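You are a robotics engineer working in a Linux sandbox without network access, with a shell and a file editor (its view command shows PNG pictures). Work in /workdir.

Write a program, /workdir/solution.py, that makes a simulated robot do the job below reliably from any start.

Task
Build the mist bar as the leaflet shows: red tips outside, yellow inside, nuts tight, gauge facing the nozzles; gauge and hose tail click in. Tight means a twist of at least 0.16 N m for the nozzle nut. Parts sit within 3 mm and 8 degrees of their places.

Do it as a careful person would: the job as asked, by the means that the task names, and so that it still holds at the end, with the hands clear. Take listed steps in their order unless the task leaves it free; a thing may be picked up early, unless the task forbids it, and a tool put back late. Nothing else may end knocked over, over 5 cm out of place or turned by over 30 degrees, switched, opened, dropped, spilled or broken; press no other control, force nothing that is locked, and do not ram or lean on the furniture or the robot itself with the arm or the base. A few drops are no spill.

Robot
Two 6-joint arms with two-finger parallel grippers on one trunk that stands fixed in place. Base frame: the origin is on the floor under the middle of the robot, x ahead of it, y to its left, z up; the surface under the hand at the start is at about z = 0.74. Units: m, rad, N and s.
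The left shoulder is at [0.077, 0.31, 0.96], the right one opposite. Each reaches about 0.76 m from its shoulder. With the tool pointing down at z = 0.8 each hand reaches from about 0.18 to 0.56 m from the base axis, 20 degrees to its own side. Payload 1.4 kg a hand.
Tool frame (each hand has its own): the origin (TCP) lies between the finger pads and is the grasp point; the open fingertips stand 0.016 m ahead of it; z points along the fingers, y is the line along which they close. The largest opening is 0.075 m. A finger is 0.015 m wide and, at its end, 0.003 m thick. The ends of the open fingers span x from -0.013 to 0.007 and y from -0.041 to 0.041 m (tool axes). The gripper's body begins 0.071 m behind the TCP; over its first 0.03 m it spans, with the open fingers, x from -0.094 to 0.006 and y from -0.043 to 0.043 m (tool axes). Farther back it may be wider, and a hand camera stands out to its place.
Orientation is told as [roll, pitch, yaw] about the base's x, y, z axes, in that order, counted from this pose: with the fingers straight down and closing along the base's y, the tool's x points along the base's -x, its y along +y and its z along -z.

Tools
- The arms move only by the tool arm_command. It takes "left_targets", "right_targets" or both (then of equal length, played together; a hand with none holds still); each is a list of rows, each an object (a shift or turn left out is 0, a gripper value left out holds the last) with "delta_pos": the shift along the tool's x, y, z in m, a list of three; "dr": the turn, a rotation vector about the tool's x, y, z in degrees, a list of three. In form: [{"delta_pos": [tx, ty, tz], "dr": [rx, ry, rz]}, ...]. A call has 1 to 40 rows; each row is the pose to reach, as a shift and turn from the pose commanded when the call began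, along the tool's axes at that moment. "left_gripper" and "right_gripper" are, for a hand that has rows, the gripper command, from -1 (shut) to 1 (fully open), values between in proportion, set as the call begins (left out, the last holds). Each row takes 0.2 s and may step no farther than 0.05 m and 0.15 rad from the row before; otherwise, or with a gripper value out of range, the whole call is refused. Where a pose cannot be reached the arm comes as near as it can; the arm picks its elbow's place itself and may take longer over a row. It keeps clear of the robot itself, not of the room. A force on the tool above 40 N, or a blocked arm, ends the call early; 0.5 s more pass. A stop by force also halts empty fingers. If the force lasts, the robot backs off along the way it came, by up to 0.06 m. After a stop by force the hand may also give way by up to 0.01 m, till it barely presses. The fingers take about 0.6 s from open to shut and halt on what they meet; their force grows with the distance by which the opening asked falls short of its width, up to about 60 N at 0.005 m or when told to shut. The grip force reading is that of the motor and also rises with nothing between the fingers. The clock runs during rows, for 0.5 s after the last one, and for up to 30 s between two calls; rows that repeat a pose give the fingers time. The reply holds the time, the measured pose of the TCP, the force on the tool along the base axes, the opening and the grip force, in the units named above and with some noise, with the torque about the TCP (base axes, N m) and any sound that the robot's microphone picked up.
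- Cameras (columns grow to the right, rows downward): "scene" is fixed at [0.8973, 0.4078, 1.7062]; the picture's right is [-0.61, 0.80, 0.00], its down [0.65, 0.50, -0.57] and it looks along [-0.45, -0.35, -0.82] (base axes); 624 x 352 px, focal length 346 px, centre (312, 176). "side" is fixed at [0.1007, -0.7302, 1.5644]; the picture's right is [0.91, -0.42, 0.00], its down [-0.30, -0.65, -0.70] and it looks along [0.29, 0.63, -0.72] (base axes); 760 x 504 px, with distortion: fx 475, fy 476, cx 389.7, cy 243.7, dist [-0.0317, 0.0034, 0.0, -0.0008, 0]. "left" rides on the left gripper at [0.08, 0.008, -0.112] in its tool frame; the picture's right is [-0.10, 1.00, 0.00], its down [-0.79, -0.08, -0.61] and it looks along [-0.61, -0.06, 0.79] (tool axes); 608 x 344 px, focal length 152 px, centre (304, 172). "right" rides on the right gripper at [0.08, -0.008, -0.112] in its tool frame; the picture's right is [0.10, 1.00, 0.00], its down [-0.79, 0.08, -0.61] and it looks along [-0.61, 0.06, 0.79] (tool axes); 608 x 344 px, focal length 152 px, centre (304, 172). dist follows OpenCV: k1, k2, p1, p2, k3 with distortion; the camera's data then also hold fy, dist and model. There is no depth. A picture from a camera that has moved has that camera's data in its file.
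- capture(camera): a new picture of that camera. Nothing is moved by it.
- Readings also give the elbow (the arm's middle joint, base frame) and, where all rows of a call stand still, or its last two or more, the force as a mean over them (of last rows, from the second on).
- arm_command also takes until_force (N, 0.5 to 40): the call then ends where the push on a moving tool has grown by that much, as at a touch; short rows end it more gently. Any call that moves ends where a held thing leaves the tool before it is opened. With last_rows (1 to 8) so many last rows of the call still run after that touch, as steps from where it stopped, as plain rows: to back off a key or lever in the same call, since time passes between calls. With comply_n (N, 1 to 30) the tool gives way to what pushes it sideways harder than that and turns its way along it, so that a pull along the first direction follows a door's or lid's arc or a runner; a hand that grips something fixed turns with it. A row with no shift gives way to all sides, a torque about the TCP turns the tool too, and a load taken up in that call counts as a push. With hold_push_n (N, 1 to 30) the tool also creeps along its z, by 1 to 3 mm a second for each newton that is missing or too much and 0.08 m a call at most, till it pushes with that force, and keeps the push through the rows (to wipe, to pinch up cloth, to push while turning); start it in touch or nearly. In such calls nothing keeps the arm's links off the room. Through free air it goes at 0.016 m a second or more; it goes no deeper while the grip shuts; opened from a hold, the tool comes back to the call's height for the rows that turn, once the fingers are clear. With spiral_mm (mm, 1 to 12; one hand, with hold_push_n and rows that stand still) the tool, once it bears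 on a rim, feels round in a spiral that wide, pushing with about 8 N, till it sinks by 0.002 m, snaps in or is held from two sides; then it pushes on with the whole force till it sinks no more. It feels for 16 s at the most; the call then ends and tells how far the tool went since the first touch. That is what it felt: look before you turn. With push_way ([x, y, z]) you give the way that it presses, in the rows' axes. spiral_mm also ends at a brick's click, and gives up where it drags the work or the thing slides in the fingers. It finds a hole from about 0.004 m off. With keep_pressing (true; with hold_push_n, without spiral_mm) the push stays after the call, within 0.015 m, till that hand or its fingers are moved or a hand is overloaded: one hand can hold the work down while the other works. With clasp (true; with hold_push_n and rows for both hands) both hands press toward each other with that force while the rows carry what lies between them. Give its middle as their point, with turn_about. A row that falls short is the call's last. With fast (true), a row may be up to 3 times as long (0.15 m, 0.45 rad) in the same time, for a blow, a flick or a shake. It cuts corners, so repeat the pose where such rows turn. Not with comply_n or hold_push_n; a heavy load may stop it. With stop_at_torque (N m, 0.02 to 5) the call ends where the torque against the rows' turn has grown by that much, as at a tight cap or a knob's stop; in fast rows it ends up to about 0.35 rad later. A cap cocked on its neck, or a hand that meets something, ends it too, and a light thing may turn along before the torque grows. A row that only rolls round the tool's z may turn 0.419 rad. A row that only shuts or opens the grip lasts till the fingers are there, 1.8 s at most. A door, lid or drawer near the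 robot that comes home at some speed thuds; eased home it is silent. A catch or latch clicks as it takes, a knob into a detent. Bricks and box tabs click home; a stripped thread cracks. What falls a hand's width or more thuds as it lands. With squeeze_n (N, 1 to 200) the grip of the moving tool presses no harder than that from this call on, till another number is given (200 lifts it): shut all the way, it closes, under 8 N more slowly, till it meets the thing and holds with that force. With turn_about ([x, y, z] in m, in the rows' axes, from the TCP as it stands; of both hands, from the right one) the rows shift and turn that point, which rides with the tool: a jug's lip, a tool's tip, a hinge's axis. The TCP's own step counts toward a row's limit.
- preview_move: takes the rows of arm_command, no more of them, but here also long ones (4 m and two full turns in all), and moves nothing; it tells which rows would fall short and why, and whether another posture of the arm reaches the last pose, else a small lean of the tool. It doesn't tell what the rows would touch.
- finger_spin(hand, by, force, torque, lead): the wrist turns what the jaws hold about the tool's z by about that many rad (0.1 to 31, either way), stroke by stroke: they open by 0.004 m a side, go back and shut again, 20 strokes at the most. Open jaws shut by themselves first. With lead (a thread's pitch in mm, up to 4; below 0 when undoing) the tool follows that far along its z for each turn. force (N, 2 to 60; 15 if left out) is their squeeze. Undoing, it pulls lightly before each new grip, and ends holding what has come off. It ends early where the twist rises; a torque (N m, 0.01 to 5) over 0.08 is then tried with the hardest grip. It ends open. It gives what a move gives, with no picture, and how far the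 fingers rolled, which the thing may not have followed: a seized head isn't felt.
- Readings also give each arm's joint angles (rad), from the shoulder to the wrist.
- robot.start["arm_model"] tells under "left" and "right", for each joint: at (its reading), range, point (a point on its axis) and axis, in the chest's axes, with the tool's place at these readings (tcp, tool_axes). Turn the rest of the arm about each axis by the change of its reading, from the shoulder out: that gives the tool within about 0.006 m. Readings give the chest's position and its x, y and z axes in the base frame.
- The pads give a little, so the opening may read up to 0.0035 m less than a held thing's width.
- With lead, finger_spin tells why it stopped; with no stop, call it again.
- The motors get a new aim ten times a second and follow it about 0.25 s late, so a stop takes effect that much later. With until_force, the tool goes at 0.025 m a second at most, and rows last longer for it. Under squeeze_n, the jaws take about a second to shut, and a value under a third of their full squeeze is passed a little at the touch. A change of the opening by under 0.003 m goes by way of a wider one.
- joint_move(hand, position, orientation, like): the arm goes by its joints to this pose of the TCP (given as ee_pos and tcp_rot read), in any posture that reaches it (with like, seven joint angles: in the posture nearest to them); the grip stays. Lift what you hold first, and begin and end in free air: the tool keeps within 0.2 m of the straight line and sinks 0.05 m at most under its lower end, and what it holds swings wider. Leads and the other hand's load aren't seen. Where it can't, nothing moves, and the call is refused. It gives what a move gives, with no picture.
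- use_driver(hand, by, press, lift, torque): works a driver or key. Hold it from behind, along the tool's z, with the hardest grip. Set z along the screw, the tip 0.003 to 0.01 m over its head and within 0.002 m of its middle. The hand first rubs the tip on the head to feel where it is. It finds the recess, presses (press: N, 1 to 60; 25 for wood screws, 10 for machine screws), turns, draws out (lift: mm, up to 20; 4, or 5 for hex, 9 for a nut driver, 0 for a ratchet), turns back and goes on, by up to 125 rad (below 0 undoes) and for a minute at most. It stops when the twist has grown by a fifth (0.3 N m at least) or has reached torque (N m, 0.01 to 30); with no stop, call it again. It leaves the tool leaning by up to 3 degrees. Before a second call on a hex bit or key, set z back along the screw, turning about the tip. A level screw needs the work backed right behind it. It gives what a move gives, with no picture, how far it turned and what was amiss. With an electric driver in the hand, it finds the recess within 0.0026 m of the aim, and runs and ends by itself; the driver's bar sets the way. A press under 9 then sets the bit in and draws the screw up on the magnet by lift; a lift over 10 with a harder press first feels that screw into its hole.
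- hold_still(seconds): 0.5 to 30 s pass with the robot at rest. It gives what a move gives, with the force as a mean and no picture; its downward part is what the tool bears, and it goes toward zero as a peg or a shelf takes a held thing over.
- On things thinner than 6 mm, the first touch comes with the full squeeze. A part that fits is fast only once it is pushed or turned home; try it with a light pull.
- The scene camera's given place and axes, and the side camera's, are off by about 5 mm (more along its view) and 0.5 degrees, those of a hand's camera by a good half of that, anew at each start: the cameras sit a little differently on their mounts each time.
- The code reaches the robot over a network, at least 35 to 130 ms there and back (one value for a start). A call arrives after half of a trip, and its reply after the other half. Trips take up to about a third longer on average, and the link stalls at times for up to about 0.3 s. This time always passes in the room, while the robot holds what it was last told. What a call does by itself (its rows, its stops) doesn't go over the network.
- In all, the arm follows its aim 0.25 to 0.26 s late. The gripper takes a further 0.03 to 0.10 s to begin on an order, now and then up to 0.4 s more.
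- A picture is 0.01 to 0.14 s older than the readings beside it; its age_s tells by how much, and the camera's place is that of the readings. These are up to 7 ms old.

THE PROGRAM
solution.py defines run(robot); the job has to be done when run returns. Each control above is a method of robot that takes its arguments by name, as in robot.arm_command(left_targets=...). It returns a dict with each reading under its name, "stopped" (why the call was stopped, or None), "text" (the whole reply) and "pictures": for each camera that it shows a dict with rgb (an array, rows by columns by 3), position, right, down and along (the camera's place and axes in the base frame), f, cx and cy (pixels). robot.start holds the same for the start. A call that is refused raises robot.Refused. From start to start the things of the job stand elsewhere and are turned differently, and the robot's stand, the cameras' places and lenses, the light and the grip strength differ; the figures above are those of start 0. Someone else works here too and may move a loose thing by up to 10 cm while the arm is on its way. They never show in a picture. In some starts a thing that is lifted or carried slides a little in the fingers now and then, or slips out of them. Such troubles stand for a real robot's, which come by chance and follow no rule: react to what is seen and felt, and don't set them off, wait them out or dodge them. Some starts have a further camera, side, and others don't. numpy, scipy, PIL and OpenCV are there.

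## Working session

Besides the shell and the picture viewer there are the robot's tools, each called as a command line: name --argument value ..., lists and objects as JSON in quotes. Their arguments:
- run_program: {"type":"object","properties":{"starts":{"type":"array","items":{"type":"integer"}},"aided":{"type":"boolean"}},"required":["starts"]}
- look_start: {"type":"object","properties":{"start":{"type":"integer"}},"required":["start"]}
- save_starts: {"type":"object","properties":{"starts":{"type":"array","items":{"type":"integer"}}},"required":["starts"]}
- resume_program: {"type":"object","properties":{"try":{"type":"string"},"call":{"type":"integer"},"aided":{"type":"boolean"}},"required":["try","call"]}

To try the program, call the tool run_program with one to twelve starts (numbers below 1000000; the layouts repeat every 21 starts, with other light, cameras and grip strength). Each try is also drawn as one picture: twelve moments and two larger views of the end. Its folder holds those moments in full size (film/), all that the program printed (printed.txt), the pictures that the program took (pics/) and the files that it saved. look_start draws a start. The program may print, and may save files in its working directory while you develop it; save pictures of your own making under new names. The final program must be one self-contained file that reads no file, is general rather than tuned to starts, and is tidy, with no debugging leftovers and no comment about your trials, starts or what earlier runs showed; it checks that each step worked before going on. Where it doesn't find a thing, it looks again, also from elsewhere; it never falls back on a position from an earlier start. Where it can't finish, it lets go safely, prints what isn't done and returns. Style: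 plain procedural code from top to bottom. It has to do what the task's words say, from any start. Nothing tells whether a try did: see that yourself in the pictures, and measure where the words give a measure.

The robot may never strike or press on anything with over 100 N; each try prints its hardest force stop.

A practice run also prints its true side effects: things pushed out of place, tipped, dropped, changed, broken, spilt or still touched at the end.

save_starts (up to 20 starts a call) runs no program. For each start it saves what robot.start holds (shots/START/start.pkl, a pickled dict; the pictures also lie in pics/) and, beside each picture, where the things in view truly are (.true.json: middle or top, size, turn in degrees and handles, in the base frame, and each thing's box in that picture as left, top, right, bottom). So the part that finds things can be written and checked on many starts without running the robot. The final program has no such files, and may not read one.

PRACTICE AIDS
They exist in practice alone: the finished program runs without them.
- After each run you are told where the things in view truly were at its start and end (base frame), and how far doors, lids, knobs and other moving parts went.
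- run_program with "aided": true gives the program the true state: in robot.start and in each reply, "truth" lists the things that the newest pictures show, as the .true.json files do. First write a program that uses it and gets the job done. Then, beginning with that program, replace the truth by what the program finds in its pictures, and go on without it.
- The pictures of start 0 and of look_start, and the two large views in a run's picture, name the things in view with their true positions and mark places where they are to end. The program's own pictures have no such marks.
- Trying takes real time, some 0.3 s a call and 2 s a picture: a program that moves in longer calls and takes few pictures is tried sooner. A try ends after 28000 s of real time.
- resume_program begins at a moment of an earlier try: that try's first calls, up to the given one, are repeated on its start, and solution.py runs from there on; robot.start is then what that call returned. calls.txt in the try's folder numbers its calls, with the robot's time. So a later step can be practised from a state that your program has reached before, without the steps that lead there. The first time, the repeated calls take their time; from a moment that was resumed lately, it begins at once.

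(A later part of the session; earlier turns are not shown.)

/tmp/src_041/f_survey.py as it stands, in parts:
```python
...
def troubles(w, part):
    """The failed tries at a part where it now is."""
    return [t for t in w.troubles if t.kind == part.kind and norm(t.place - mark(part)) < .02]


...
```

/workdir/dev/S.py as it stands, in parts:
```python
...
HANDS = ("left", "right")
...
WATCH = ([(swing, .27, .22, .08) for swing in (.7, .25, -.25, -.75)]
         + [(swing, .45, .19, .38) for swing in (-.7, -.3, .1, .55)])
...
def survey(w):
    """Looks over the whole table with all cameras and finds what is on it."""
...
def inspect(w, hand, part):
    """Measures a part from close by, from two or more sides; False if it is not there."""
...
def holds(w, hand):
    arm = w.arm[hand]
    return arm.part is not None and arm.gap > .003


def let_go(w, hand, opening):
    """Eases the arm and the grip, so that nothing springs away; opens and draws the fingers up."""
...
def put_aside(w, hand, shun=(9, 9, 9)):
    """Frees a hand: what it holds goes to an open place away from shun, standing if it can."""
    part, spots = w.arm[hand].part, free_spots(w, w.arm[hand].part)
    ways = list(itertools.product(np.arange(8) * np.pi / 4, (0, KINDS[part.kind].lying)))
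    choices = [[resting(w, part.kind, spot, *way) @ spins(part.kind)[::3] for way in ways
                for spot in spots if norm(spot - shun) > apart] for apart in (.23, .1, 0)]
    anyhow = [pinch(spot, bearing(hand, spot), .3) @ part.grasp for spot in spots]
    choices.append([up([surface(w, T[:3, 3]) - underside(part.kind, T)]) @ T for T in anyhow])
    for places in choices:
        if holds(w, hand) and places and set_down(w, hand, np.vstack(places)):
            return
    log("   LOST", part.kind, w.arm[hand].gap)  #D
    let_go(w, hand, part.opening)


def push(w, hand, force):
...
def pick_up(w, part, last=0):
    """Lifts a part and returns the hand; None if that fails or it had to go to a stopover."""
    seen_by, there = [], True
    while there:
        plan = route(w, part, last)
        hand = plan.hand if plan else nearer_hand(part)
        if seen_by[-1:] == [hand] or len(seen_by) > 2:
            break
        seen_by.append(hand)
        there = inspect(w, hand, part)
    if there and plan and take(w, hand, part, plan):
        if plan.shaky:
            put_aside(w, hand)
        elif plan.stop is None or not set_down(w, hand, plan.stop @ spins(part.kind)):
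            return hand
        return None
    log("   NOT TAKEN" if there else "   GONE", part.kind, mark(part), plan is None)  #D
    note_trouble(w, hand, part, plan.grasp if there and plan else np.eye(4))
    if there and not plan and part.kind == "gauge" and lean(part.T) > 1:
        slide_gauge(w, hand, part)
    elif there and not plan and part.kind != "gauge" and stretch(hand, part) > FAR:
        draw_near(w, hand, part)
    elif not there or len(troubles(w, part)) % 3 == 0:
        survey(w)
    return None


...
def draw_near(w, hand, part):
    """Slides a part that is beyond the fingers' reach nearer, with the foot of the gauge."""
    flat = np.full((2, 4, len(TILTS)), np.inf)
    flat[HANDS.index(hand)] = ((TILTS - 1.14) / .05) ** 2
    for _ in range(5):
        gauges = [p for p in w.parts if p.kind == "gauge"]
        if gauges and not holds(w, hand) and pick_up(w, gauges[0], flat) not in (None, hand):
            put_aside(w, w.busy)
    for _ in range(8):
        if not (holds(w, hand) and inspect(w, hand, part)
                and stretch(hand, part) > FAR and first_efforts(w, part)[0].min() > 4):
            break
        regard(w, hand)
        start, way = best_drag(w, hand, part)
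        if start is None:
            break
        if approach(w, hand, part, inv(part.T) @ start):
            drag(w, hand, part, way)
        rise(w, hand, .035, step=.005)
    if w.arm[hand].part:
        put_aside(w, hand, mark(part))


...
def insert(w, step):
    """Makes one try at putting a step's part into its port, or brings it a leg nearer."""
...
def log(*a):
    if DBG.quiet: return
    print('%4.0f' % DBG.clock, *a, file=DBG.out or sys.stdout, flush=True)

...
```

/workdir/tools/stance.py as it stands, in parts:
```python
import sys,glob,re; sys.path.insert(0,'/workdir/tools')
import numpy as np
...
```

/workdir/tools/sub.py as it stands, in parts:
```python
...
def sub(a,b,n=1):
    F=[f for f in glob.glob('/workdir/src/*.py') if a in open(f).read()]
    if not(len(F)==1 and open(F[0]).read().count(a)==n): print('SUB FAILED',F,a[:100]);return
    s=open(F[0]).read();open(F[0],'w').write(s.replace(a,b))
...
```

```bash
cd /workdir && cat src/g_plan.py
```

```text
# ---------------------------------------------------------------- looking closely

WATCH = ([(swing, .27, .22, .08) for swing in (.7, .25, -.25, -.75)]
         + [(swing, .45, .19, .38) for swing in (-.7, -.3, .1, .55)])


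def viewpoints(w, hand, target, heights, backs):
    """Reachable tool poses that show a point clear of the fingers, and the camera's places."""
    turned, tilt, height, back, aside = (axis.ravel() for axis in np.meshgrid(
        np.arange(-1.25, 1.3, .25), np.arange(.05, 1.1, .2), heights, backs, (-.07, 0, .07)))
    heading = bearing(hand, target) + turned
    poses = (frame(target) @ turn("z", heading) @ pinch(np.c_[-back, aside, height], 0, tilt))
    cameras = poses @ w.arm[hand].mount
    x, y, z = apply_all(inv(cameras), target[None])[:, 0].T
    good = ((leeway(w, hand, poses) > .11) & (np.abs(x) < 1.1 * z)
            & (y > -.85 * z) & (y < -.25 * z))
    if w.arm[hand].part:
        good &= np.abs(x) > .3 * z
    return poses[good], cameras[good, :3, 3]


def look_from_best(w, hand, poses, worth, search=False):
    """Takes a picture from the worthiest of the poses that has room."""
    solids, shape = obstacles(w), hand_shape(w, hand, w.arm[hand].gap)
    for some in np.array_split(poses[np.argsort(-worth)], len(poses) // 40 + 1):
        roomy = some[clearance(some, shape, solids) > .02]
        if len(roomy):
            travel(w, hand, roomy[0])
            break
    return look(w, hand, search)


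def study_manifold(w, hand, count):
    """Calibrates an arm by looking at the manifold in postures that differ widely."""
    views = []
    for _ in range(count):
        target = apply(manifold_pose(w.x), [0, 0, .05])
        poses, eyes = viewpoints(w, hand, target, (.08, .13), (0, .05, .1))
        q = joints_for(w, hand, poses) * [2, 1, 1, 1, 1, .5]
        novelty = np.min([norm(q - v.q * [2, 1, 1, 1, 1, .5]) for v in views or [w.arm[hand]]], 0)
        views.append(look_from_best(w, hand, poses, novelty - 8 * norm(eyes - target), True))
    return views


def survey(w):
    """Looks over the whole table with all cameras and finds what is on it."""
    views = []
    for hand in HANDS:
        for swing, *posture in WATCH:
            travel(w, hand, watch_pose(hand, swing + .2 * np.sin(2 * w.surveys), *posture), .01)
            views.append(capture(w, hand))
        calibrate_fingers(w, views[-len(WATCH):])
        park(w, hand)
    views += [capture(w, camera) for camera in w.fixed]
    w.surveys += 1
    for view in views:
        calibrate(Record(x=w.x, P=w.P.copy(), fitted=w.fitted), view, True)
    for view in sorted(views, key=lambda view: -view.clarity):
        calibrate(w, view, True)
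    if all(view.manifold is None for view in views):
        return
    wanted = [kind for step, (kind, _) in enumerate(STEPS) if step not in w.fitted]
    for closer in (True, False):
        for view in views:
            view.pose = camera_pose(w.x, view)
        find_furniture(w, views)
        find_parts(w, views, wanted)
        note_parts(w)  #D
        if not closer or w.calibrated and len(w.parts) == len(wanted):
            break
        for hand in HANDS[::-1]:
            views += study_manifold(w, hand, 3 if w.calibrated else 7)
        w.calibrated = True


def dial_side(views, T):
    """Positive if the gauge at T shows its dial toward its -y, negative if toward its +y."""
    steps = np.stack(np.meshgrid(*[np.linspace(-.019, .019, 39)] * 2), -1)
    evidence = 0
    for view in views:
        eye = apply(inv(T), view.pose[:3, 3]) - [0, 0, .054]
        facing = -eye[1] / norm(eye)
        face = apply(T, steps @ [[1, 0, 0], [0, 0, 1]] + [0, -.011 * np.sign(facing), .054])
        usable = in_sight(view, face) & (norm(steps) < .017)
        if abs(facing) > .35 and usable.sum() > 500:
            uv = pixels(view, apply(inv(view.pose), face))
            light = np.log(sample(view.tones, uv)[..., 0] + 8)
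            ink = (cv2.morphologyEx(light, cv2.MORPH_BLACKHAT, np.ones((9, 9))))[usable]
            log("   dial", view.index, round(facing, 2), np.percentile(ink, [50, 90, 98]).round(3))  #D
            evidence += facing * np.clip(np.percentile(ink, 98) / .15 - 1, -1, 1)
    return evidence


def refine(w, part, views, sigma, widths):
    """Fits a part afresh near where it is believed to be; False if it is seen to be gone.

    The hand's shadow may dull a part's colour, so less will do after a failed try."""
    for view in views:
        view.pose = camera_pose(w.x, view)
    spec, others = KINDS[part.kind], screens(w, views, mark(part), part)
    wobble = .001 if part.upright else 25 * sigma
    if part.upright:
        part.T = frame(mark(part)) @ turn("z", yaw_of(part.T)) @ up(-spec.mark)
    doubt = doubt_at(inv(part.T) @ frame(mark(part)), [sigma] * 3, wobble, wobble, 25 * sigma)
    found = fit(views, spec.body, part.T, doubt, widths, others)
    share = overlap(views[-1:], part.kind, found.T, others)
    log("   refine", part.kind, "%.2f %.2f" % (found.score, share), ((found.T - part.T)[:3, 3] * 1e3).round(1))  #D
    if share + found.score > (.18 if troubles(w, part) else .33 if part.kind == "gauge" else .5):
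        part.T = found.T
        return True
    return hidden(w, part, views[-1].pose[:3, 3])


def hidden(w, part, eyes):
    """From which of the places something else hides a part."""
    sights = (eyes - mark(part)).reshape(-1, 3)
    return (entry(obstacles(w, part), mark(part), sights) < 1).any(0).reshape(eyes.shape[:-1])


def look_at(w, hand, part, views):
    """Adds a close view of a part, from a side that the views so far lack."""
    gauge = part.kind == "gauge"
    target = apply(part.T, [0, 0, .04]) if gauge else mark(part)
    poses, eyes = viewpoints(w, hand, target, (.045, .07, .1), (-.02, .02, .06, .11, .16))
    reach = norm(eyes - target)
    way = (eyes - target) / reach[:, None]
    worth = -6 * np.maximum(reach, .13) + .6 * np.minimum(way[:, 2], .65) - hidden(w, part, eyes)
    worth -= .1 * norm(joints_for(w, hand, poses) - w.arm[hand].q)
    before = np.array([view.pose[:3, 3] for view in views] or [BASE[hand] + [0, 0, .2]]) - target
    novelty = norm(way[:, None] - before / norm(before)[:, None]).min(1)
    worth += np.minimum(novelty, .8 if views else .4)
    worth += gauge * np.minimum(np.abs(way @ part.T[:3, 1]), .65) * 2
    views.append(look_from_best(w, hand, poses, worth))
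    for view in views:
        view.pose = camera_pose(w.x, view)


def inspect(w, hand, part):
    """Measures a part from close by, from two or more sides; False if it is not there."""
    views = []
    look_at(w, hand, part, views)
    while len(views) < 5:
        look_at(w, hand, part, views)
        found = locate(w, part.kind, views, mark(part), part)
        log("   locate", part.kind, "%.2f %.2f %.2f" % (found.merit, found.score, found.overlap), round(np.degrees(lean(found.T))), versus(w, found))  #D
        if min(found.overlap, found.score) > .34:
            sure = found.merit > 1.3 - .1 * len(views) and abs(lean(found.T) - lean(part.T)) < .5
            part.T, part.upright, part.views = found.T, found.upright, views
            side = dial_side(views, part.T) if part.kind == "gauge" else 1
            part.T = part.T @ turn("z", np.pi * (side < 0))
            if sure and abs(side) > .2 or len(views) == 5 and found.merit > .8:
                return True
        elif len(views) > 2:
            break
    return False


# ---------------------------------------------------------------- planning grasps

TILTS = np.radians(np.r_[-120:-60:10, -65:40:5, 40:80:2, 80:100:5, 100:160:8])
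AWKWARD = (np.maximum(TILTS - .35, 0) / .55) ** 2 + (np.minimum(TILTS - .2, 0) / .7) ** 2


def grasps(kind, slant=0):
    """Tool poses in a part's frame, by side and tilt.

    Slanted grasps hold less well, but lift the camera off the table and so reach farther.
    For that the gauge is instead taken by its near edge, or across the corners of its rim."""
    sides = np.linspace(0, 2 * np.pi, 4 if kind == "gauge" else 36, endpoint=False)[:, None]
    if kind == "gauge" and slant:
        edge = pinch([-.014, 0, .002], slant / 2, TILTS)
        across = turn("x", 1.5 * slant) @ pinch([0, 0, 0], .4 * np.sign(slant) + slant / 4, TILTS)
        return up(.054) @ turn("z", sides) @ np.array([edge, across] * 2)
    by_flange = ("tip" in kind) & (np.abs(TILTS - .33) > 1.6)
    return (up(np.where(by_flange, .0052, KINDS[kind].hold)) @ pinch([0, 0, 0], sides, TILTS)
            @ up(-.0015 * bool(slant)) @ turn("z", slant))


def width_of(kind, grasp):
    """How wide a part is between the fingers of the tool at the poses grasp in its frame."""
    if kind == "gauge":
        flat = np.abs(grasp[..., 1, 1])
        return .0216 * flat + .049 * (flat < .7) * norm(grasp[..., ::2, 1])
    return np.where((grasp @ up(PINCH))[..., 2, 3] < .009, .017, KINDS[kind].width)[()]


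def opening_for(kind, width):
    return np.minimum(width + (.028 if kind == "gauge" else .016), .075).round(3)


def off_surface(poses, level, gap):
    """The poses, raised as far as keeps the open fingertips above a level."""
    tips = np.vstack([finger(side, gap)[:4] for side in (-1, 1)])
    lowest = apply_all(poses, tips)[..., 2].min(-1)
    return up(np.maximum(level + .0005 - lowest, 0)) @ poses


def level_under(w, kind, T):
    """The height of the surface under a part, corrected by where the part is seen to rest."""
    level = surface(w, apply(T, [0, 0, KINDS[kind].hold]))
    return level + np.clip(underside(kind, T) - level, -.002, .004)


def effort(w, hand, poses, gap, solids, lenient=False):
    """A cost for each tool pose: low with room and reach to spare, inf without."""
    q, above = joints_for(w, hand, poses), up(.025 if lenient else .035) @ poses
    slack = np.minimum(leeway(w, hand, poses), leeway(w, hand, above))
    shape, cost = hand_shape(w, hand, gap, load=False), np.full(slack.shape, np.inf)
    ok = (slack > .015 - .01 * lenient) & (apply_all(poses, shape[-1:, :3])[..., 0, 2] > TABLE)
    tips, body = shape[shape[:, 2] > -.01], shape[shape[:, 2] <= -.01]
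    near = clearance(poses[ok], tips, solids)
    room = clearance(np.stack([poses[ok], above[ok]]), body, solids).min(0)
    bent, rolled = q[ok][:, 4:].T ** 2              # a stretched arm lurches across rolled fingers
    strain = 2 * np.exp(-slack[ok] / .15) + .2 * bent + rolled * (.2 + 8 * np.exp(-slack[ok] / .05))
    cost[ok] = np.where(np.minimum(room, near + .003) > -.001 * lenient,
                        3 * np.exp(-near / .002) + 3 * np.exp(-room / .005) + strain, np.inf)
    return cost


def efforts(w, part, T, slant=0):
    """The cost of each grasp of a part at the pose T, by hand, side and tilt."""
    options, solids = grasps(part.kind, slant), obstacles(w, part)
    gaps = opening_for(part.kind, width_of(part.kind, options))
    poses, cost = T @ options, np.full((2,) + options.shape[:2], np.inf)
    for (i, hand), gap in itertools.product(enumerate(HANDS), np.unique(gaps)):
        lifted = off_surface(poses, level_under(w, part.kind, T), gap)
        lift, askew = (lifted - poses)[..., 2, 3], poses[..., 2, 1] ** 2
        some = (lift < .008) & (askew < .25) & (gaps == gap)
        cost[i, some] = (400 * lift + 20 * askew)[some] + effort(w, hand, lifted[some], gap, solids)
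    return cost


def first_efforts(w, part):
    """The cost of each grasp of a part where it is, and the slant that goes with it."""
    slants, tables = np.array([0, -.02, .02, -.12, .12, -.22, .22, -.35, .35]), []
    for slant in slants:
        poses, cost = part.T @ grasps(part.kind, slant), efforts(w, part, part.T, slant)
        for i, hand in enumerate(HANDS):
            eyes = (poses @ w.arm[hand].mount)[..., :3, 3]
            cost[i] += 2 * hidden(w, part, eyes) + .7 * (hand != w.busy)
        for trouble in troubles(w, part):
            unlike = norm(norm(poses[..., :3, :3] - trouble.T[:3, :3]))
            cost[HANDS.index(trouble.hand)] += 1.5 * np.exp(-(unlike / .5) ** 2)
        tables.append(cost + 2 * bool(slant) + 6 * abs(slant))
        if tables[0].min() < 4:
            break
    return np.min(tables, 0), slants[np.argmin(tables, 0)]


def free_spots(w, part):
    """Open places on the table or a board that are handy for one arm or for both."""
    room, points = w.table, GRID + [0, 0, .012]
    for solid in obstacles(w, part):
        if any(np.allclose(solid.T, board.T) for board in w.boards):
            edge = (np.abs(apply(inv(solid.T), points)) - solid.half)[..., :2].max(-1)
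            room = np.minimum(room, 2 * np.abs(edge))
        else:
            low = solid.T[2, 3] < TABLE + .015 and not solid.colour
            room = np.minimum(room, distance(solid, points) * (1.6 if low else 1))
    room = np.where(room > .045, np.minimum(room, .08), -np.inf) - .03 * norm(GRID - mark(part))
    left, right = (norm((GRID - BASE[hand])[..., :2]) for hand in HANDS)
    return [GRID[cell] for reach, count in ((left, 2), (right, 2), (np.maximum(left, right), 4),
                                            (np.minimum(left, right) - .2, 2))
            for cell in peaks(room - .3 * np.abs(reach - .4), .07, -1, count)]


def rough_grasp(w, part, limit):
    """A plan to take a part from any side at all, if there is one that costs less than limit."""
    body, solids = corners(placed(part.T, KINDS[part.kind].body)), obstacles(w, part)
    middle = (body.min(0) + body.max(0)) / 2
    if part.kind == "gauge":
        middle = apply(part.T, [0, 0, .054])
    heading, tilt, ahead = (axis.ravel() for axis in np.meshgrid(
        np.arange(-1.6, 1.61, .1), np.arange(-.3, 1.21, .1), (-.004, 0, .004)))
    plan, level = None, level_under(w, part.kind, part.T)
    for hand in HANDS:
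        poses = (pinch(middle, bearing(hand, middle) + heading, tilt)
                 @ frame(np.outer(ahead, [1, 0, 0])))
        widths = 2 * np.abs(apply_all(inv(poses), body)[..., 1]).max(1)
        gaps = (widths + .016).round(2)
        for gap in np.unique(gaps[gaps < .075]):
            some = np.flatnonzero(gaps == gap)
            cost = (effort(w, hand, off_surface(poses[some], level, gap), gap, solids)
                    + 100 * widths[some] + 200 * np.abs(ahead[some]))
            if cost.min() < limit:
                limit, best = cost.min(), some[cost.argmin()]
                log("   ROUGH", part.kind, hand, round(limit, 1), heading[best].round(1), tilt[best].round(1), ahead[best], widths[best].round(3))  #D
                plan = Record(hand=hand, grasp=inv(part.T) @ poses[best],
                              width=widths[best], shaky=True)
    return plan


def route(w, part, last):
    """The first leg of the easiest way to a goal: a hand, its grasp, and a stopover if any.

    last is the cost of each grasp at the goal."""
    first, slants = first_efforts(w, part)
    rough = rough_grasp(w, part, first.min() - 8) if first.min() > 10 else None
    if rough or not np.isfinite(first).any():
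        return rough
    stops, tables = [part.T, None], [first, np.broadcast_to(last, first.shape)]
    gauge, yaws = part.kind == "gauge", np.arange(12) * np.pi / 6
    standing = [(yaw, 0) for yaw in (yaws if gauge else [0])]
    toll = 7 if gauge else 4
    for ways, enough in (([], toll + 2), (standing, 2 * toll + 7),
                         ([(yaw, KINDS[part.kind].lying) for yaw in yaws], np.inf)):
        for spot, way in itertools.product(free_spots(w, part) if ways else [], ways):
            stops.append(resting(w, part.kind, spot, *way))
            tables.append(efforts(w, part, stops[-1]) + toll / 2)
        costs = np.array([t if gauge else t.min(1, keepdims=True) for t in tables])
        legs = np.array([(c + costs).min((1, 2, 3)) for c in costs])
        rest = np.where(np.arange(len(stops)) == 1, 0, np.inf)
        for _ in range(3):
            rest[2:] = (legs + rest).min(1)[2:]
        if (legs[0] + rest).min() < first.min() + enough:
            stop = np.argmin(legs[0] + rest)
            best = np.unravel_index(np.argmin(first + costs[stop]), first.shape)
            log("   route", part.kind, HANDS[best[0]], "tilt", round(np.degrees(TILTS[best[2]])), "cost %.1f %.1f" % (first[best], (legs[0] + rest).min()), "slant", slants[best], "side", best[1], "" if stop == 1 else "VIA %s %d" % (stops[stop][:3, 3].round(3), np.degrees(lean(stops[stop]))))  #D
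            grasp = grasps(part.kind, slants[best])[best[1:]]
            return Record(hand=HANDS[best[0]], grasp=grasp, width=width_of(part.kind, grasp),
                          stop=stops[stop], shaky=gauge and slants[best] != 0)
    return rough_grasp(w, part, np.inf)


def in_the_way(w, part, seat):
    """A loose part that had better be moved before this one is taken to its seat, or None."""
    others = [p for p in w.parts if p is not part and len(troubles(w, p)) < 2]
    for other in others:
        if norm(mark(other) - (manifold_pose(w.x) @ seat)[:3, 3]) < .035:
            return other
    least, blocker = first_efforts(w, part)[0].min() - 3, None
    for other in others if least > 3 else []:
        if norm(mark(other) - mark(part)) < .22:
            rest = Record(**{**vars(w), "parts": [p for p in w.parts if p is not other]})
            cost = first_efforts(rest, part)[0].min()
            if cost < least:
                least, blocker = cost, other
    if blocker: log("   BLOCKER", blocker.kind, mark(blocker), least)  #D
    return blocker
```

```bash
cd /workdir && cat src/e_move.py
```

```text
# ---------------------------------------------------------------- moving

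TRUNK = [block(0, 0, 163, 420, 780, 905), rod(70, 0, 1500)] + [
    rod(50, 905, 1000, None, 60, y) for y in (-300, 300)]
RUN_UP = np.array([.014, 0, 0, 0, .015, .015])
SIDE = {"left": 1, "right": -1}


def hand_shape(w, hand, gap, load=True):
    """Spheres that outline a hand with its camera and its load: rows of x, y, z, radius."""
    spheres = []
    for side, s in itertools.product((-1, 1), (0, .07, .16, .28, .43, .6, .8, 1)):
        tip, root = finger(side, gap).reshape(2, 2, 2, 3)
        back, front = tip + s * (root - tip)
        spheres += [(*p, .004 * s) for p in np.linspace(back, front, int(3 + 4 * s)).reshape(-1, 3)]
    spheres += [(x, y, -.085, .017) for x in (-.08, -.056, -.032, -.008) for y in (-.03, 0, .03)]
    spheres += [(-.044, 0, z, .038) for z in (-.11, -.14, -.17)]
    spheres += [(x, 0, -.112, .012) for x in (0, .02, .04, .06)]
    spheres += [(.088, .008 * SIDE[hand], -.122, .018)]
    part = w.arm[hand].part
    if load and part:
        spheres += [(*p, 0) for p in corners(placed(part.grasp, KINDS[part.kind].body))]
    return np.array(spheres)


def obstacles(w, without=None):
    solids = TRUNK + w.furniture + placed(manifold_pose(w.x), MANIFOLD + fitted_solids(w))
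    parts = [p for p in w.parts if p is not without]
    return solids + [s for p in parts for s in placed(p.T, KINDS[p.kind].body)]


def clearance(poses, shape, solids):
    """Free room, up to 3 cm, round a shape at each of the poses."""
    points = apply_all(poses, shape[:, :3]).reshape(-1, 3)
    order = np.argsort(points[:, 1])
    ys, room = points[order, 1], points[:, 2] - TABLE
    for solid in solids:
        middle, reach = solid.T[:3, 3], np.abs(solid.T[:3, :3]) @ solid.half + .06
        near = order[slice(*np.searchsorted(ys, [middle[1] - reach[1], middle[1] + reach[1]]))]
        near = near[(np.abs(points[near] - middle) < reach).all(1)]
        if len(near):
            room[near] = np.minimum(room[near], distance(solid, points[near]))
    return np.minimum((room.reshape(*poses.shape[:-2], len(shape)) - shape[:, 3]).min(-1), .03)


def leeway(w, hand, poses):
    """How far the arm is from its joints' limits, from full stretch and from the trunk."""
    q = joints_for(w, hand, poses)
    unstretched = ((q[..., 2] - CRANK) ** 2 - (LOW[2] - CRANK) ** 2) / 2
    off_trunk = 1.2 + SIDE[hand] * q[..., 0]
    return np.min([(q - LOW).min(-1), (HIGH - q).min(-1), unstretched, off_trunk], 0)


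def explain(hand, told, q):
    """The joint angles near the coarse reading q that give the finer reading of the pose."""
    scale = np.repeat([1e4, 2.5e3], 3)
    J = jacobian(hand, q) * scale[:, None]
    error = unshift(inv(forward(hand, q)) @ told) * scale
    return q + np.linalg.solve(J.T @ J + np.eye(6) / .0015 ** 2, J.T @ error)


def read(w, reply):
    w.reply = reply
    w.heard += str(reply.get("heard") or "")
    for hand, arm in w.arm.items():
        q = np.array(reply[hand + "_joint angles"])[[0, 1, 3, 4, 5, 6]] - [0, 0, 0, 0, np.pi / 2, 0]
        q[[0, 4, 5]] *= -SIDE[hand]
        turned = Rotation.from_euler("xyz", reply[hand + "_tcp_rot"]).as_matrix()
        arm.told = frame(reply[hand + "_ee_pos"], turned) @ DOWN
        arm.reading, arm.gap = explain(hand, arm.told, q), reply[hand + "_finger_gap"]
        arm.q = np.clip(arm.q, arm.reading - PLAY, arm.reading)


def command(w, hand, aims, opening=None, **options):
    """Sends joint aims as rows; False if the arm was stopped or fell short."""
    arm, rows = w.arm[hand], []
    for a, b in zip([arm.aim] + list(aims), aims):
        for n in itertools.count(1):
            q = limited(np.linspace(a, b, n + 1))
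            T = forward(hand, q)
            steps = unshift(inv(T[:-1]) @ T[1:])
            if norm(steps[:, :3]).max() < .04 and norm(steps[:, 3:]).max() < .135:
                break
        rows += list(q[1:])
    if opening is not None:
        options[hand + "_gripper"] = float(opening / .0375 - 1)
    for k in range(0, len(rows), 40):
        q = np.array(rows[k:k + 40])
        options[hand + "_targets"] = [
            {"delta_pos": d[:3].tolist(), "dr": np.degrees(d[3:]).tolist()}
            for d in unshift(inv(forward(hand, arm.aim)) @ forward(hand, q))]
        try:
            reply = w.robot.arm_command(**options)
        except w.robot.Refused:
            log("   REFUSED", sys.exc_info()[1])  #D
            return False
        for aim in q:
            arm.aim, arm.q = aim, np.clip(arm.q, aim - arm.trail[1], aim - arm.trail[0])
        read(w, reply)
        note_call(w, hand, options)  #D
        if w.reply["stopped"] or any("out of reach" in key for key in w.reply):
            arm.aim, arm.adrift, arm.load = arm.q, True, 0
            return False
    return True


def anchor(w, hand):
    """Makes the commanded pose known again, as it is not after a stop."""
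    arm = w.arm[hand]
    for _ in range(3):
        aim = arm.q
        T = forward(hand, aim) @ DOWN
        try:
            read(w, w.robot.joint_move(
                hand=hand, position=T[:3, 3].tolist(), like=list(w.reply[hand + "_joint angles"]),
                orientation=Rotation.from_matrix(T[:3, :3]).as_euler("xyz").tolist()))
            arm.aim, arm.adrift = aim, bool(w.reply["stopped"])
            break
        except w.robot.Refused:
            log("   REFUSED", sys.exc_info()[1])  #D
            above = raised(w, hand, aim, .04)
            command(w, hand, [above, above * [.85, 1, 1, 1, 1, 1]])
    log("   anchor", hand, arm.adrift, ((arm.q - aim) * 1e3).round(1))  #D


def pressing(hand, q, point, force):
    """How far the soft joints must be aimed past q to press down with a point of the tool."""
    down = -force * forward(hand, q)[2, :3]
    return jacobian(hand, q).T @ np.r_[down, np.cross(point, down)] / STIFFNESS


def leads(w, hand, q):
    """How far each joint must be aimed past q to get there, going down and going up."""
    arm = w.arm[hand]
    weight = KINDS[arm.part.kind].weight if arm.part else 0
    return arm.trail - pressing(hand, q, [0, 0, PINCH], weight)


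def paced(start, path):
    """The path, with rows added near its ends where the arm would otherwise jerk."""
    q = np.array([start, *path])
    gone = np.cumsum([0, *np.abs(np.diff(q[:, :3], axis=0)).max(1)])
    speeding, slowing = 11.5 * np.sqrt(np.minimum([gone, gone[-1] - gone], gone[-1] / 2))
    return [row for a, b, count in zip(q, q[1:], np.diff(speeding - slowing))
            for row in np.linspace(a, b, max(round(count), 1) + 1)[1:]]


def follow(w, hand, path, opening=None, exact=False, load=0):
    """Leads the joints along a path, each aimed ahead by as much as it is known to trail."""
    arm = w.arm[hand]
    lead, last, way, aims = arm.aim - arm.q - arm.load, arm.q, np.full(6, -1), [arm.aim]
    for q in paced(arm.q, path):
        moves = np.abs(q - last) > 7e-4
        way = np.where(moves, q > last, way)
        lead = np.where(moves, leads(w, hand, q)[way, range(6)], lead)
        last = np.where(moves, q, last)
        aims.append(q + lead + load)
    if exact:
        aims[-1:] = aims[-1] + np.outer([.55, .28, .1, 0], aims[-2] - aims[-1])
    arm.load = load
    arrived = command(w, hand, aims[1:], opening)
    note_follow(w, hand, path, lead, way, exact)  #D
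    if arrived and exact and not np.any(load):
        j = np.flatnonzero(way >= 0)
        arm.trail[way[j], j] += .3 * np.clip(path[-1] - arm.q, -.008, .008)[j]
        arm.trail = np.clip(arm.trail, -.03, .03)
    return arrived


def inch(w, hand, step, extra=0):
    """Moves some joints by a small step, while the others rest in the middle of their friction."""
    arm = w.arm[hand]
    low, high = leads(w, hand, arm.q)
    lead, arm.load = (low + high) / 2 + np.sign(step) * ((high - low) / 2 + extra), 0
    return command(w, hand, [arm.q + lead + share * step for share in (.6, 1)])


def nudge(w, hand, point, goal):
    """Brings a point of the tool to a goal close by, by three joints; returns the miss."""
    joints, step, extra = [1, 3, 4], np.zeros(6), np.full(6, -.002)
    for attempt in range(9):
        T, J = tool(w, hand), jacobian(hand, w.arm[hand].q)[:, joints]
        J, miss = T[:3, :3] @ (J[:3] + np.cross(J[3:].T, point).T), goal - apply(T, point)
        need = np.linalg.solve(J, miss)
        far = np.abs(need) * norm(J.T) > np.array([.0007, .0005, .0004]) * (1 + attempt / 8)
        if not far.any() or attempt == 8 or w.arm[hand].adrift:
            break
        extra[joints] += .5 * np.clip(need * np.sign(step[joints]), -.006, .003)
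        step[joints] = far * need
        inch(w, hand, step, extra)
    log("     nudge", attempt, (miss * 1e3).round(1), (extra[joints] * 1e3).round(1))  #D
    return norm(miss)


def within_limits(w, hand, poses):
    return list(limited(joints_for(w, hand, poses)))


def vertical(w, hand, T, z0, z1, step):
    """Joint path from z0 to z1 above the pose T."""
    heights = np.linspace(z0, z1, int(np.ceil(abs(z1 - z0) / step + 1e-6)) + 1)[1:]
    return within_limits(w, hand, up(heights) @ T)


def run_up(w, hand, T):
    """A short joint path into T that always takes up the joints' play from the same side."""
    shares = np.array([1, 1, .7, .4, 0])
    return list(within_limits(w, hand, up(.007 * shares) @ T) + np.outer(shares, RUN_UP))


def rise(w, hand, height, opening=None, step=.01):
    return follow(w, hand, vertical(w, hand, tool(w, hand), 0, height, step), opening)


def grip(w, hand, opening, rows=3, **options):
    """Works the fingers while the arm keeps its aim; returns their opening."""
    command(w, hand, [w.arm[hand].aim] * rows, opening, **options)
    return w.arm[hand].gap


def ease(w, hand, opening=None, **options):
    """Takes the strain off the arm where it stands."""
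    arm = w.arm[hand]
    arm.load = 0
    command(w, hand, [arm.q + arm.trail.mean(0)] * 3, opening, **options)


def raised(w, hand, q, height):
    """Joint angles that lift the tool from where q has it, drawn in if it must be."""
    T = tool_pose(w.x, hand, q)
    back = np.outer([0, .01, .03, .06, .1], [-np.cos(q[0]), -np.sin(q[0]), 0])
    options = joints_for(w, hand, frame(back) @ up(height) @ T)
    return limited(options[np.argmax(options[:, 2] >= min(q[2], LOW[2]) - 1e-6)])


def glide(hand, stops):
    """Joint rows through the stops, gathering speed and slowing down gently between them."""
    rows = []
    for a, b in zip(stops, stops[1:]):
        T = forward(hand, np.linspace(a, b, 9))
        steps = unshift(inv(T[:-1]) @ T[1:])
        length = 8 * max(norm(steps[:, :3]).max(), .3 * norm(steps[:, 3:]).max())
        count = int(max(42 * length + 1, 18 * np.sqrt(length)))
        rows += list(a + np.outer(np.sin(np.linspace(0, np.pi / 2, count + 1)[1:]) ** 2, b - a))
    return rows


def finely(stops):
    """Joint angles at short intervals along a way."""
    return np.vstack([np.linspace(a, b, int(np.abs(a - b).max() / .025) + 2)
                      for a, b in zip(stops, stops[1:])])


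def travel(w, hand, T, opening=None):
    """Takes a hand up, across at the lowest level that has ample room, and down to the pose T."""
    arm = w.arm[hand]
    if w.busy not in (None, hand):
        park(w, w.busy)
    w.busy = hand
    if arm.adrift:
        anchor(w, hand)
    ending, solids = run_up(w, hand, T), obstacles(w)
    shape, ways = hand_shape(w, hand, max(arm.gap, opening or 0)), []
    ends = np.array([arm.q, ending[0]])
    poses = tool_pose(w.x, hand, ends)
    need = min(.024, .5 * norm(np.diff(apply_all(poses, shape[:, :3]), axis=0)[..., :2]).max())
    for level in poses[:, 2, 3].min() + np.array([0, .02, .04, .06, .08, .1, .125, .15, .2]):
        a, b = (raised(w, hand, q, max(0, level - z)) for q, z in zip(ends, poses[:, 2, 3]))
        tucked = np.r_[(a[0] + b[0]) / 2, 0, 1.7, .9, 0, 0]
        for way in ([a, b], [a, tucked, b])[:1 + (len(ways) > 5)]:
            across, lifting, lowering = (clearance(tool_pose(w.x, hand, finely(leg)), shape, solids)
                                         for leg in (way, [ends[0], a], [ends[1], b]))
            lack = min(across.min() - need, 0) + sum(
                2 * min(leg.min() - min(leg[0] - .002, .016), 0) for leg in (lifting, lowering))
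            ways.append((lack, way))
        lack, way = max(ways, key=lambda entry: entry[0])
        if lack == 0:
            break
    if lack < -.008: log("   TIGHT way", hand, round(lack, 4), round(need, 4))  #D
    return follow(w, hand, glide(hand, [arm.q, *way, ending[0]]) + ending[1:], opening, exact=True)


def watch_pose(hand, swing, radius, height, tilt):
    swing *= SIDE[hand]
    return pinch([*BASE[hand][:2] + radius * np.array([np.cos(swing), np.sin(swing)]),
                  TABLE + height], swing, tilt)


def park(w, hand):
    travel(w, hand, watch_pose(hand, .7, .26, .21, .1))
    w.busy = None


def capture(w, camera):
    """Takes a picture once the arm is at rest, and masks the hand and its load in it."""
    for _ in range(5):
        reply = w.robot.capture(camera=camera)
        w.heard += str(reply.get("heard") or "")
        view = develop(camera, reply["pictures"][camera])
        view.bare = view.free
        if camera not in HANDS:
            note_view(w, view)  #D
            return view
        arm = w.arm[camera]
        q = explain(camera, view.told @ inv(arm.mount), arm.reading)
        if norm((forward(camera, q) - arm.told)[:3, 3]) < .003:
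            break
        log("   MOVING", ((q - arm.q) * 1e3).round(1))  #D
        read(w, w.robot.hold_still(seconds=.5))
    arm.q = view.q = np.clip(arm.q, q - PLAY, q)
    view.mount = arm.mount
    from_tool = inv(camera_pose(w.x, view)) @ tool(w, camera)
    palm = corners([block(-44, 0, 52, 55, -100, -69), rod(33, -140, -100, None, -44)])
    for points in (finger(-1, arm.gap), finger(1, arm.gap), palm):
        blot(view, view.bare, apply(from_tool, points))
    view.free = cv2.erode(view.bare, np.ones((7, 7)))
    for solid in placed(arm.part.grasp, KINDS[arm.part.kind].body) if arm.part else []:
        blot(view, view.free, apply(from_tool, corners([solid])))
    note_view(w, view)  #D
    return view


def look(w, camera, search=False):
    """Takes a picture, and refines the calibration if the manifold shows in it."""
    view = capture(w, camera)
    calibrate(w, view, search)
    return view
```

```bash
cd /workdir && W=200 tools/g 041_start197 395 520 "." | head -70; grep -n "STEPS =" -A8 src/*.py
```

```text
 398 held 0.67 0.69 0.00 [-0.5 -0.4 0.1 -0.1] [-0.4 -0.5 0.4 -12.5] 0.0219 err [-1.2 -0.1 -0.3] tilt 0 yaw 1.0
 398 bring cost 0.1
 403 lower -3.0 -1.2
 404 lower -5.0 -1.4
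 406 soft 8 0.0219 10.4
 407 soft 2 0.0219 5.3
 410 set down err [-2.9 -0.5 0.5] tilt 0 yaw 0.0
 410 route gauge left tilt 66 cost 1.1 1.1 slant 0.0 side 3 
 432 locate gauge 1.40 0.63 0.78 0 err [-0.6 2.1 1.6] tilt 0 yaw 0.0
 432 dial 48 -0.83 [0.013 0.033 0.046]
 432 dial 49 -0.83 [0.013 0.032 0.047]
 432 route gauge left tilt 66 cost 0.4 0.4 slant 0.0 side 3 
 437 refine gauge 0.59 0.81 [0.1 -0.2 -0.2]
 437 refine gauge 0.53 0.82 [0.1 -0.2 -0.5]
 437 take 0 [1. -1.6 -38.8] err [-0.6 1.7 0.9] tilt 0 yaw 0.0
 441 refine gauge 0.55 0.81 [0.3 0.4 -0.1]
 441 take 1 [2. -0.8 1.1] err [-0.3 2.1 0.9] tilt 0 yaw 0.0
 445 nudge 4 [0.3 -0.6 1.5] [-1.3 -2.7 -0.6]
 445 refine gauge 0.58 0.81 [0.1 0.1 -0.]
 445 take 2 [1.2 -0.8 2.7] err [-0.2 2.2 0.8] tilt 0 yaw 0.0
 452 nudge 8 [0.6 -0.4 0.5] [1. -1.1 -1.1]
 452 refine gauge 0.53 0.81 [0. 0.2 0.7]
 452 take 3 [1.2 -0.6 2.] err [-0.2 2.4 1.5] tilt 0 yaw 0.0
 457 gap 0.0498 0.049 [-0.3 -0.3 57.1]
 461 ! left stopped in row 6 (left hand): the held thing left the tool; the commanded pose is now the measured one {} [-0.5, -0.4, -0.6]
 462 anchor left False [0. -0.1 -0.2 -0.6 0.8 -0.2]
 478 locate strainer 1.67 0.80 0.90 1 err [4.1 -2.7 4.8] tilt 0 yaw -109.0
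 478 held 0.04 0.03 0.00 [-0.4 0.6 -0. 1.7] [0. 0.2 0. 32.5] 0.0 err [492.2 548.7 100.] tilt 90 yaw -125.0
 478 drag 0 7.3 [-0.15 1.26 0.4 0.19]
 478 drag -0.35 5.9 [-0.15 1.26 0.6 0.05]
 484 refine strainer 0.79 0.90 [0.2 0.1 -0.1]
 484 refine strainer 0.73 0.90 [0.7 -0.1 -0.3]
 484 take 0 [-1.8 -0.6 -48.1] err [5. -2.7 4.4] tilt 0 yaw -109.0
 488 refine strainer 0.75 0.82 [-0.2 2. -0.]
 488 take 1 [-2. -0.3 -8.] err [4.8 -0.7 4.4] tilt 0 yaw -109.0
 489 refine strainer 0.80 0.82 [-0.1 0.8 -0.2]
 489 take 2 [-0.7 -0.1 -4.5] err [4.7 0.1 4.1] tilt 0 yaw -109.0
 497 nudge 8 [1. 0.1 3.8] [0.5 4. -2.]
 497 refine strainer 0.83 0.85 [0.1 0.3 0.6]
 497 take 3 [1.6 0.3 5.5] err [4.8 0.4 4.8] tilt 0 yaw -109.0
 505 nudge 8 [-1.2 0.1 -2.8] [3.1 4.3 -2.]
 505 refine strainer 0.78 0.83 [-0.2 -0.2 -0.2]
 505 take 4 [-1. -0.2 -1.6] err [4.7 0.2 4.6] tilt 0 yaw -109.0
 510 dragged 62 err [4.7 0.2 4.6] tilt 0 yaw -109.0
 513 LOST gauge 0.0
 518 STEP 0 strainer put_in call 213
 518 route strainer left tilt 58 cost 1.9 3.5 slant 0.0 side 1 
src/b_shapes.py:97:STEPS = [(kind, frame(np.array([x, y, z]) / 1e3)) for kind, xs, y, z in (
src/b_shapes.py-98-    ("strainer", NOZZLES, -21, 48), ("red tip", (-87, 87), -21, 75),
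src/b_shapes.py-99-    ("yellow tip", (-29, 29), -21, 75), ("nut", NOZZLES, -21, 63),
src/b_shapes.py-100-    ("hose tail", (58,), 47, 46), ("gauge", (-58,), 47, 46)) for x in xs]
src/b_shapes.py-101-
src/b_shapes.py-102-
```

```bash
cd /workdir && cat > /tmp/e.py <<'EOF'
import sys; sys.path.insert(0,'/workdir/tools')
from sub import *
sub('''    log("   LOST", part.kind, w.arm[hand].gap)  #D
    let_go(w, hand, part.opening)
''','''    log("   LOST", part.kind, w.arm[hand].gap)  #D
    let_go(w, hand, part.opening)
    survey(w)
''',1)
sub('''    views = []
    for hand in HANDS:
        for swing, *posture in WATCH:''','''    views = []
    for hand in HANDS:
        w.arm[hand].part = None
        for swing, *posture in WATCH:''',1)
sub('''    elif not there or len(troubles(w, part)) % 3 == 0:
''','''    elif not there or w.arm[hand].part or len(troubles(w, part)) % 3 == 0:
''',1)
sub('''        if gauges and not holds(w, hand) and pick_up(w, gauges[0], flat) not in (None, hand):
            put_aside(w, w.busy)
    for _ in range(8):
        if not (holds(w, hand) and inspect(w, hand, part)
''','''        if holds(w, hand):
            break
        if not gauges:
            survey(w)
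            return
        if pick_up(w, gauges[0], flat) not in (None, hand):
            put_aside(w, w.busy)
    for _ in range(8):
        if not (holds(w, hand) and inspect(w, hand, part) and holds(w, hand)
''',1)
EOF
python /tmp/e.py; cat src/f_survey.py; cat tools/build.py
```

```text
# ---------------------------------------------------------------- finding things

CELL = .004
GRID = np.dstack(np.meshgrid(np.arange(.1, 1, CELL), np.arange(-.85, .85, CELL), [TABLE]))
ON_TABLE = spread(.008, .008, .001, .003, .003, .04)


def from_above(views, colours, height):
    """For each colour, the share of the views that show it at a height over each cell."""
    points, total, votes = GRID + [0, 0, height], 200., dict.fromkeys(colours, 0.)
    for view in views:
        seen = apply(inv(view.pose), points)
        uv, weight = pixels(view, seen), in_sight(view, points) * view.K[0, 0] / norm(seen)
        total = total + weight
        for colour in colours:
            votes[colour] = votes[colour] + weight * sample(view.maps[colour], uv)
    return {colour: (vote / total).astype(np.float32) for colour, vote in votes.items()}


def peaks(score, apart, least, most):
    """Cells of a map that are the best within a distance, the best first."""
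    score, found = score.copy(), []
    while score.max() > least and len(found) < most:
        found.append(np.unravel_index(score.argmax(), score.shape))
        score[norm(GRID - GRID[found[-1]]) < apart] = -np.inf
    return found


def footprints(wood, patches, yaws, least):
    """Poses at which patches (weight, x0, x1, y0, y1) of bare and covered table fit best."""
    span = np.arange(-70, 71) * CELL
    across, along = np.meshgrid(span, span)
    scores = []
    for yaw in yaws:
        x = across * np.cos(yaw) + along * np.sin(yaw)
        y = along * np.cos(yaw) - across * np.sin(yaw)
        masks = [(x > x0) & (x < x1) & (y > y0) & (y < y1) for _, x0, x1, y0, y1 in patches]
        kernel = sum(patch[0] * mask / mask.sum() for patch, mask in zip(patches, masks))
        scores.append(cv2.filter2D(wood, -1, kernel, borderType=cv2.BORDER_CONSTANT))
    best = np.argmax(scores, 0)
    return [frame(GRID[cell]) @ turn("z", yaws[best[cell]])
            for cell in peaks(np.max(scores, 0), .08, least, 6)]


def find_furniture(w, views):
    """Finds the table's outline, the leaflet, and the two boards with their holders."""
    wood = from_above(views, ["wood"], .004)["wood"]
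    _, labels, stats, _ = cv2.connectedComponentsWithStats((wood > .6).astype(np.uint8))
    bare = labels == 1 + stats[1:, cv2.CC_STAT_AREA].argmax()
    hull = cv2.convexHull(cv2.findNonZero(bare.astype(np.uint8)))
    top = cv2.fillConvexPoly(np.zeros(bare.shape, np.uint8), hull, 1)
    w.table = cv2.distanceTransform(top, cv2.DIST_L2, 5) * CELL     # distance from its edge

    patches = [(1, -.21, .21, -.02, 0), (-1.6, -.21, .21, 0, .03),
               (.3, -.23, -.21, 0, .02), (.3, .21, .23, 0, .02)]
    leaflets = [fit(views, LEAFLET, T, 2 * ON_TABLE, (5, 3, 2, 1.2))
                for T in footprints(wood, patches, np.radians(np.arange(-160, -20, 2.5)), .4)]
    w.leaflet = placed(max(leaflets, key=lambda f: f.score).T, LEAFLET) if leaflets else []

    w.furniture, w.boards = list(w.leaflet), []
    patches = [(-1, -.13, .13, -.13, .13)]
    for a, b in ((.13, .15), (-.15, -.13)):
        patches += [(.25, a, b, -.13, .13), (.25, -.13, .13, a, b)]
    boards = [fit(views, BOARD, T, ON_TABLE, (3, 2, 1.2))
              for T in footprints(wood, patches, np.radians(np.arange(0, 90, 3)), .3)]
    for board in sorted(boards, key=lambda b: -b.score):
        middle = board.T[:3, 3]
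        if (board.score > .35 and all(distance(s, middle) > .09 for s in w.boards)
                and all(distance(s, middle + [0, 0, .17]) > .1 for s in w.leaflet)):
            options = [(fit(views, BOARD + rings, T, ON_TABLE / 9, (1,)), rings)
                       for T in board.T @ turn("z", np.arange(4) * np.pi / 2) for rings in HOLDERS]
            board, rings = max(options, key=lambda o: (o[0].score - .2) * o[0].count)
            flat = frame([*board.T[:2, 3], TABLE]) @ turn("z", yaw_of(board.T))
            w.boards += placed(flat, BOARD)
            w.furniture += placed(flat, BOARD + rings)
    log("furniture", len(w.leaflet), len(w.boards), len(w.furniture))  #D


def surface(w, point):
    on_board = any(distance(s, np.array([*point[:2], TABLE + .004])) < 0 for s in w.boards)
    return TABLE + .008 * on_board


def underside(kind, T):
    return min(T[2, 3], corners(placed(T, KINDS[kind].body))[:, 2].min())


def resting(w, kind, point, yaw, tipped=0):
    """Pose of a part, tipped by so many degrees, that rests with its mark over a point."""
    axis = "y" if tipped == ON_RIM else "x"
    T = turn("z", yaw) @ turn(axis, np.radians(tipped)) @ up(-KINDS[kind].mark)
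    return frame([*point[:2], surface(w, point) - underside(kind, T)]) @ T


def mark(part):
    return apply(part.T, [0, 0, KINDS[part.kind].mark])


def window(view, point, radius):
    """Pixels of a round patch about a point, and their distance from it in radii."""
    seen = apply(inv(view.pose), point)
    u = np.cross(seen, [0, 1, 0])
    axes = np.array([u, np.cross(seen, u)])
    steps = np.stack(np.meshgrid(*[np.linspace(-1, 1, 41)] * 2), -1).reshape(-1, 2)
    steps = steps[norm(steps) <= 1]
    patch = seen + radius * steps @ (axes / norm(axes)[:, None])
    usable = in_sight(view, apply(view.pose, patch))
    return pixels(view, patch)[usable], norm(steps)[usable]


def colour_middle(views, colour, point):
    """Triangulates the middle of the patch of a colour that lies near a point."""
    for radius in (.026, .02, .02):
        A, b = np.eye(3) * .02, point * .02
        for view in views:
            uv, off = window(view, point, radius)
            weight = sample(view.maps[colour], uv) * (1 - off ** 4)
            if weight.sum() > 20:
                d = rays(view, weight @ uv / weight.sum())
                across = np.eye(3) - np.outer(d, d) / (d @ d)
                A, b = A + across, b + across @ view.pose[:3, 3]
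        point = np.linalg.solve(A, b)
    return point


def overlap(views, kind, T, others):
    """How well the colour that a part would show at T matches the views, from 0 to 1."""
    spec, shares = KINDS[kind], []
    solids = placed(T, spec.body)
    for view in views:
        uv, _ = window(view, apply(T, [0, 0, spec.mark]), .024 if kind == "nut" else .02)
        if len(uv):
            depth = entry(solids + others, view.pose[:3, 3], rays(view, uv))
            first = np.where(np.isfinite(depth.min(0)), depth.argmin(0), -1)
            due = np.isin(first, [i for i, s in enumerate(solids) if s.colour == spec.colour])
            shown = sample(view.maps[spec.colour], uv)
            shares.append((2 * shown[due].sum(), due.sum() + shown[due | (first < 0)].sum()))
    both, either = np.sum(shares + [(0, 30)], 0)
    return both / either


def screens(w, views, point, without=None):
    """The solids that may hide something at a point from the views."""
    sight = np.vstack([np.linspace(point, view.pose[:3, 3], 30) for view in views])
    return [s for s in obstacles(w, without) if distance(s, sight).min() < .025]


def locate(w, kind, views, point, without=None):
    """Finds how a part near a point stands, leans or lies."""
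    spec, others = KINDS[kind], screens(w, views, point, without)
    manifold, yaws = placed(manifold_pose(w.x), MANIFOLD), np.arange(12) * np.pi / 6
    if not any(s.colour == spec.colour and distance(s, point) < .012 for s in manifold):
        point = colour_middle(views, spec.colour, point)
    perched = min(distance(s, point) for s in manifold) < .03
    ways = [(yaw, 0, .02, 0) for yaw in yaws[:6 if kind == "gauge" else 1]]
    ways += [(yaw, spec.lying, .06, .04) for yaw in yaws]
    if kind == "gauge":
        ways += [(yaw, ON_RIM, .1, .06) for yaw in yaws]
    else:
        ways += [(0, 180, .02, .06)] + [(yaw, 40, .3, .07) for yaw in yaws[::2]]
    results = []
    for yaw, tipped, wobble, unlikely in ways:
        T = resting(w, kind, point, yaw, tipped)
        start = up(point[2] - apply(T, [0, 0, spec.mark])[2]) @ T
        doubt = doubt_at(inv(start) @ frame(point), .005, .005, .005, wobble, wobble, .25)
        found = fit(views, spec.body, start if perched else T, doubt, (3, 1.8, 1), others, start)
        found.kind, found.overlap = kind, overlap(views, kind, found.T, others)
        afloat = underside(kind, found.T) - surface(w, point)
        afloat = min(afloat, 0) if perched else afloat
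        found.merit = found.score + found.overlap - unlikely - min(.2, 1500 * afloat ** 2)
        found.upright = tipped == 0 and not perched
        results.append(found)
    return max(results, key=lambda found: found.merit)


def troubles(w, part):
    """The failed tries at a part where it now is."""
    return [t for t in w.troubles if t.kind == part.kind and norm(t.place - mark(part)) < .02]


def note_trouble(w, hand, part, grasp):
    """Remembers a grasp that came to nothing, so that the next one will differ."""
    w.troubles.append(Record(kind=part.kind, place=mark(part), hand=hand, T=part.T @ grasp))


def credit(w, part):
    """How far a find is believed; the manifold's shadows and brass mimic parts."""
    x, y, _ = apply(inv(manifold_pose(w.x)), mark(part))
    return (part.merit + (part.kind == "hose tail") - .15 * len(troubles(w, part))
            - .5 * (abs(x) < .12 and -.04 < y < .065))


def find_parts(w, views, wanted):
    """Finds the loose parts; wanted lists the kind of each."""
    manifold, masked = placed(manifold_pose(w.x), MANIFOLD + fitted_solids(w)), []
    for view in views:
        free = np.ones_like(view.free)
        for solid in w.leaflet + [s for s in manifold if s.round or s.colour]:
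            blot(view, free, apply(inv(view.pose), corners([solid])))
        masked.append(within(view, view.free * cv2.erode(free, np.ones((3, 3)))))
    colours, heights = sorted({KINDS[kind].colour for kind in wanted}), np.arange(.008, .06, .009)
    layers, found, w.parts = [from_above(masked, colours, h) for h in heights], [], []
    for colour in colours:
        blur, tried = 2 if colour == "black" else 1, []
        votes = np.array([cv2.GaussianBlur(layer[colour], (0, 0), blur) for layer in layers])
        for cell in peaks(votes.max(0) * (w.table > 0), .02, .08, 50):
            point = GRID[cell] + [0, 0, heights[votes.argmax(0)[cell]]]
            seen = [(view, apply(inv(view.pose), [point]))
                    for view in masked if in_sight(view, [point])]
            seen.sort(key=lambda s: -s[0].K[0, 0] / norm(s[1][0])
                      * (.2 + sample(s[0].maps[colour], pixels(*s))[0]))
            best = [view for view, _ in seen[:4]]
            point = colour_middle(best, colour, point)
            if len(best) > 1 and len(tried) < 14 and all(norm(point - p) > .012 for p in tried):
                tried.append(point)
                found += [locate(w, kind, best, point) for kind in sorted(set(wanted))
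                          if KINDS[kind].colour == colour]
    DBG.found = found  #D
    for part in sorted(found, key=lambda p: -credit(w, p)):
        taken = manifold + [s for p in w.parts for s in placed(p.T, KINDS[p.kind].body)]
        alike = [p for p in w.parts if p.kind == part.kind]
        if (part.merit > .7 and len(alike) < wanted.count(part.kind)
                and min(distance(s, mark(part)) for s in taken) > .003
                and all(norm(mark(part) - mark(p)) > .017 for p in alike)):
            w.parts.append(part)


import glob,sys,re
def source(debug=True):
    s=''.join(open(f).read() for f in sorted(glob.glob('/workdir/src/[a-y]_*.py')))
    if not debug: s=''.join(l for l in s.splitlines(True) if not l.rstrip().endswith('#D'))
    return s.rstrip()+'\n'
if __name__=='__main__':
    mode=sys.argv[1] if len(sys.argv)>1 else 'lib'
    dbg=open('/workdir/src/z_debug.py').read()
    open('/workdir/dev/S.py','w').write(source()+dbg)
    if mode=='final': open('/workdir/solution.py','w').write(source(False))
    elif mode!='lib': open('/workdir/solution.py','w').write(source()+dbg+(open(mode).read() if mode!='debug' else ''))
```

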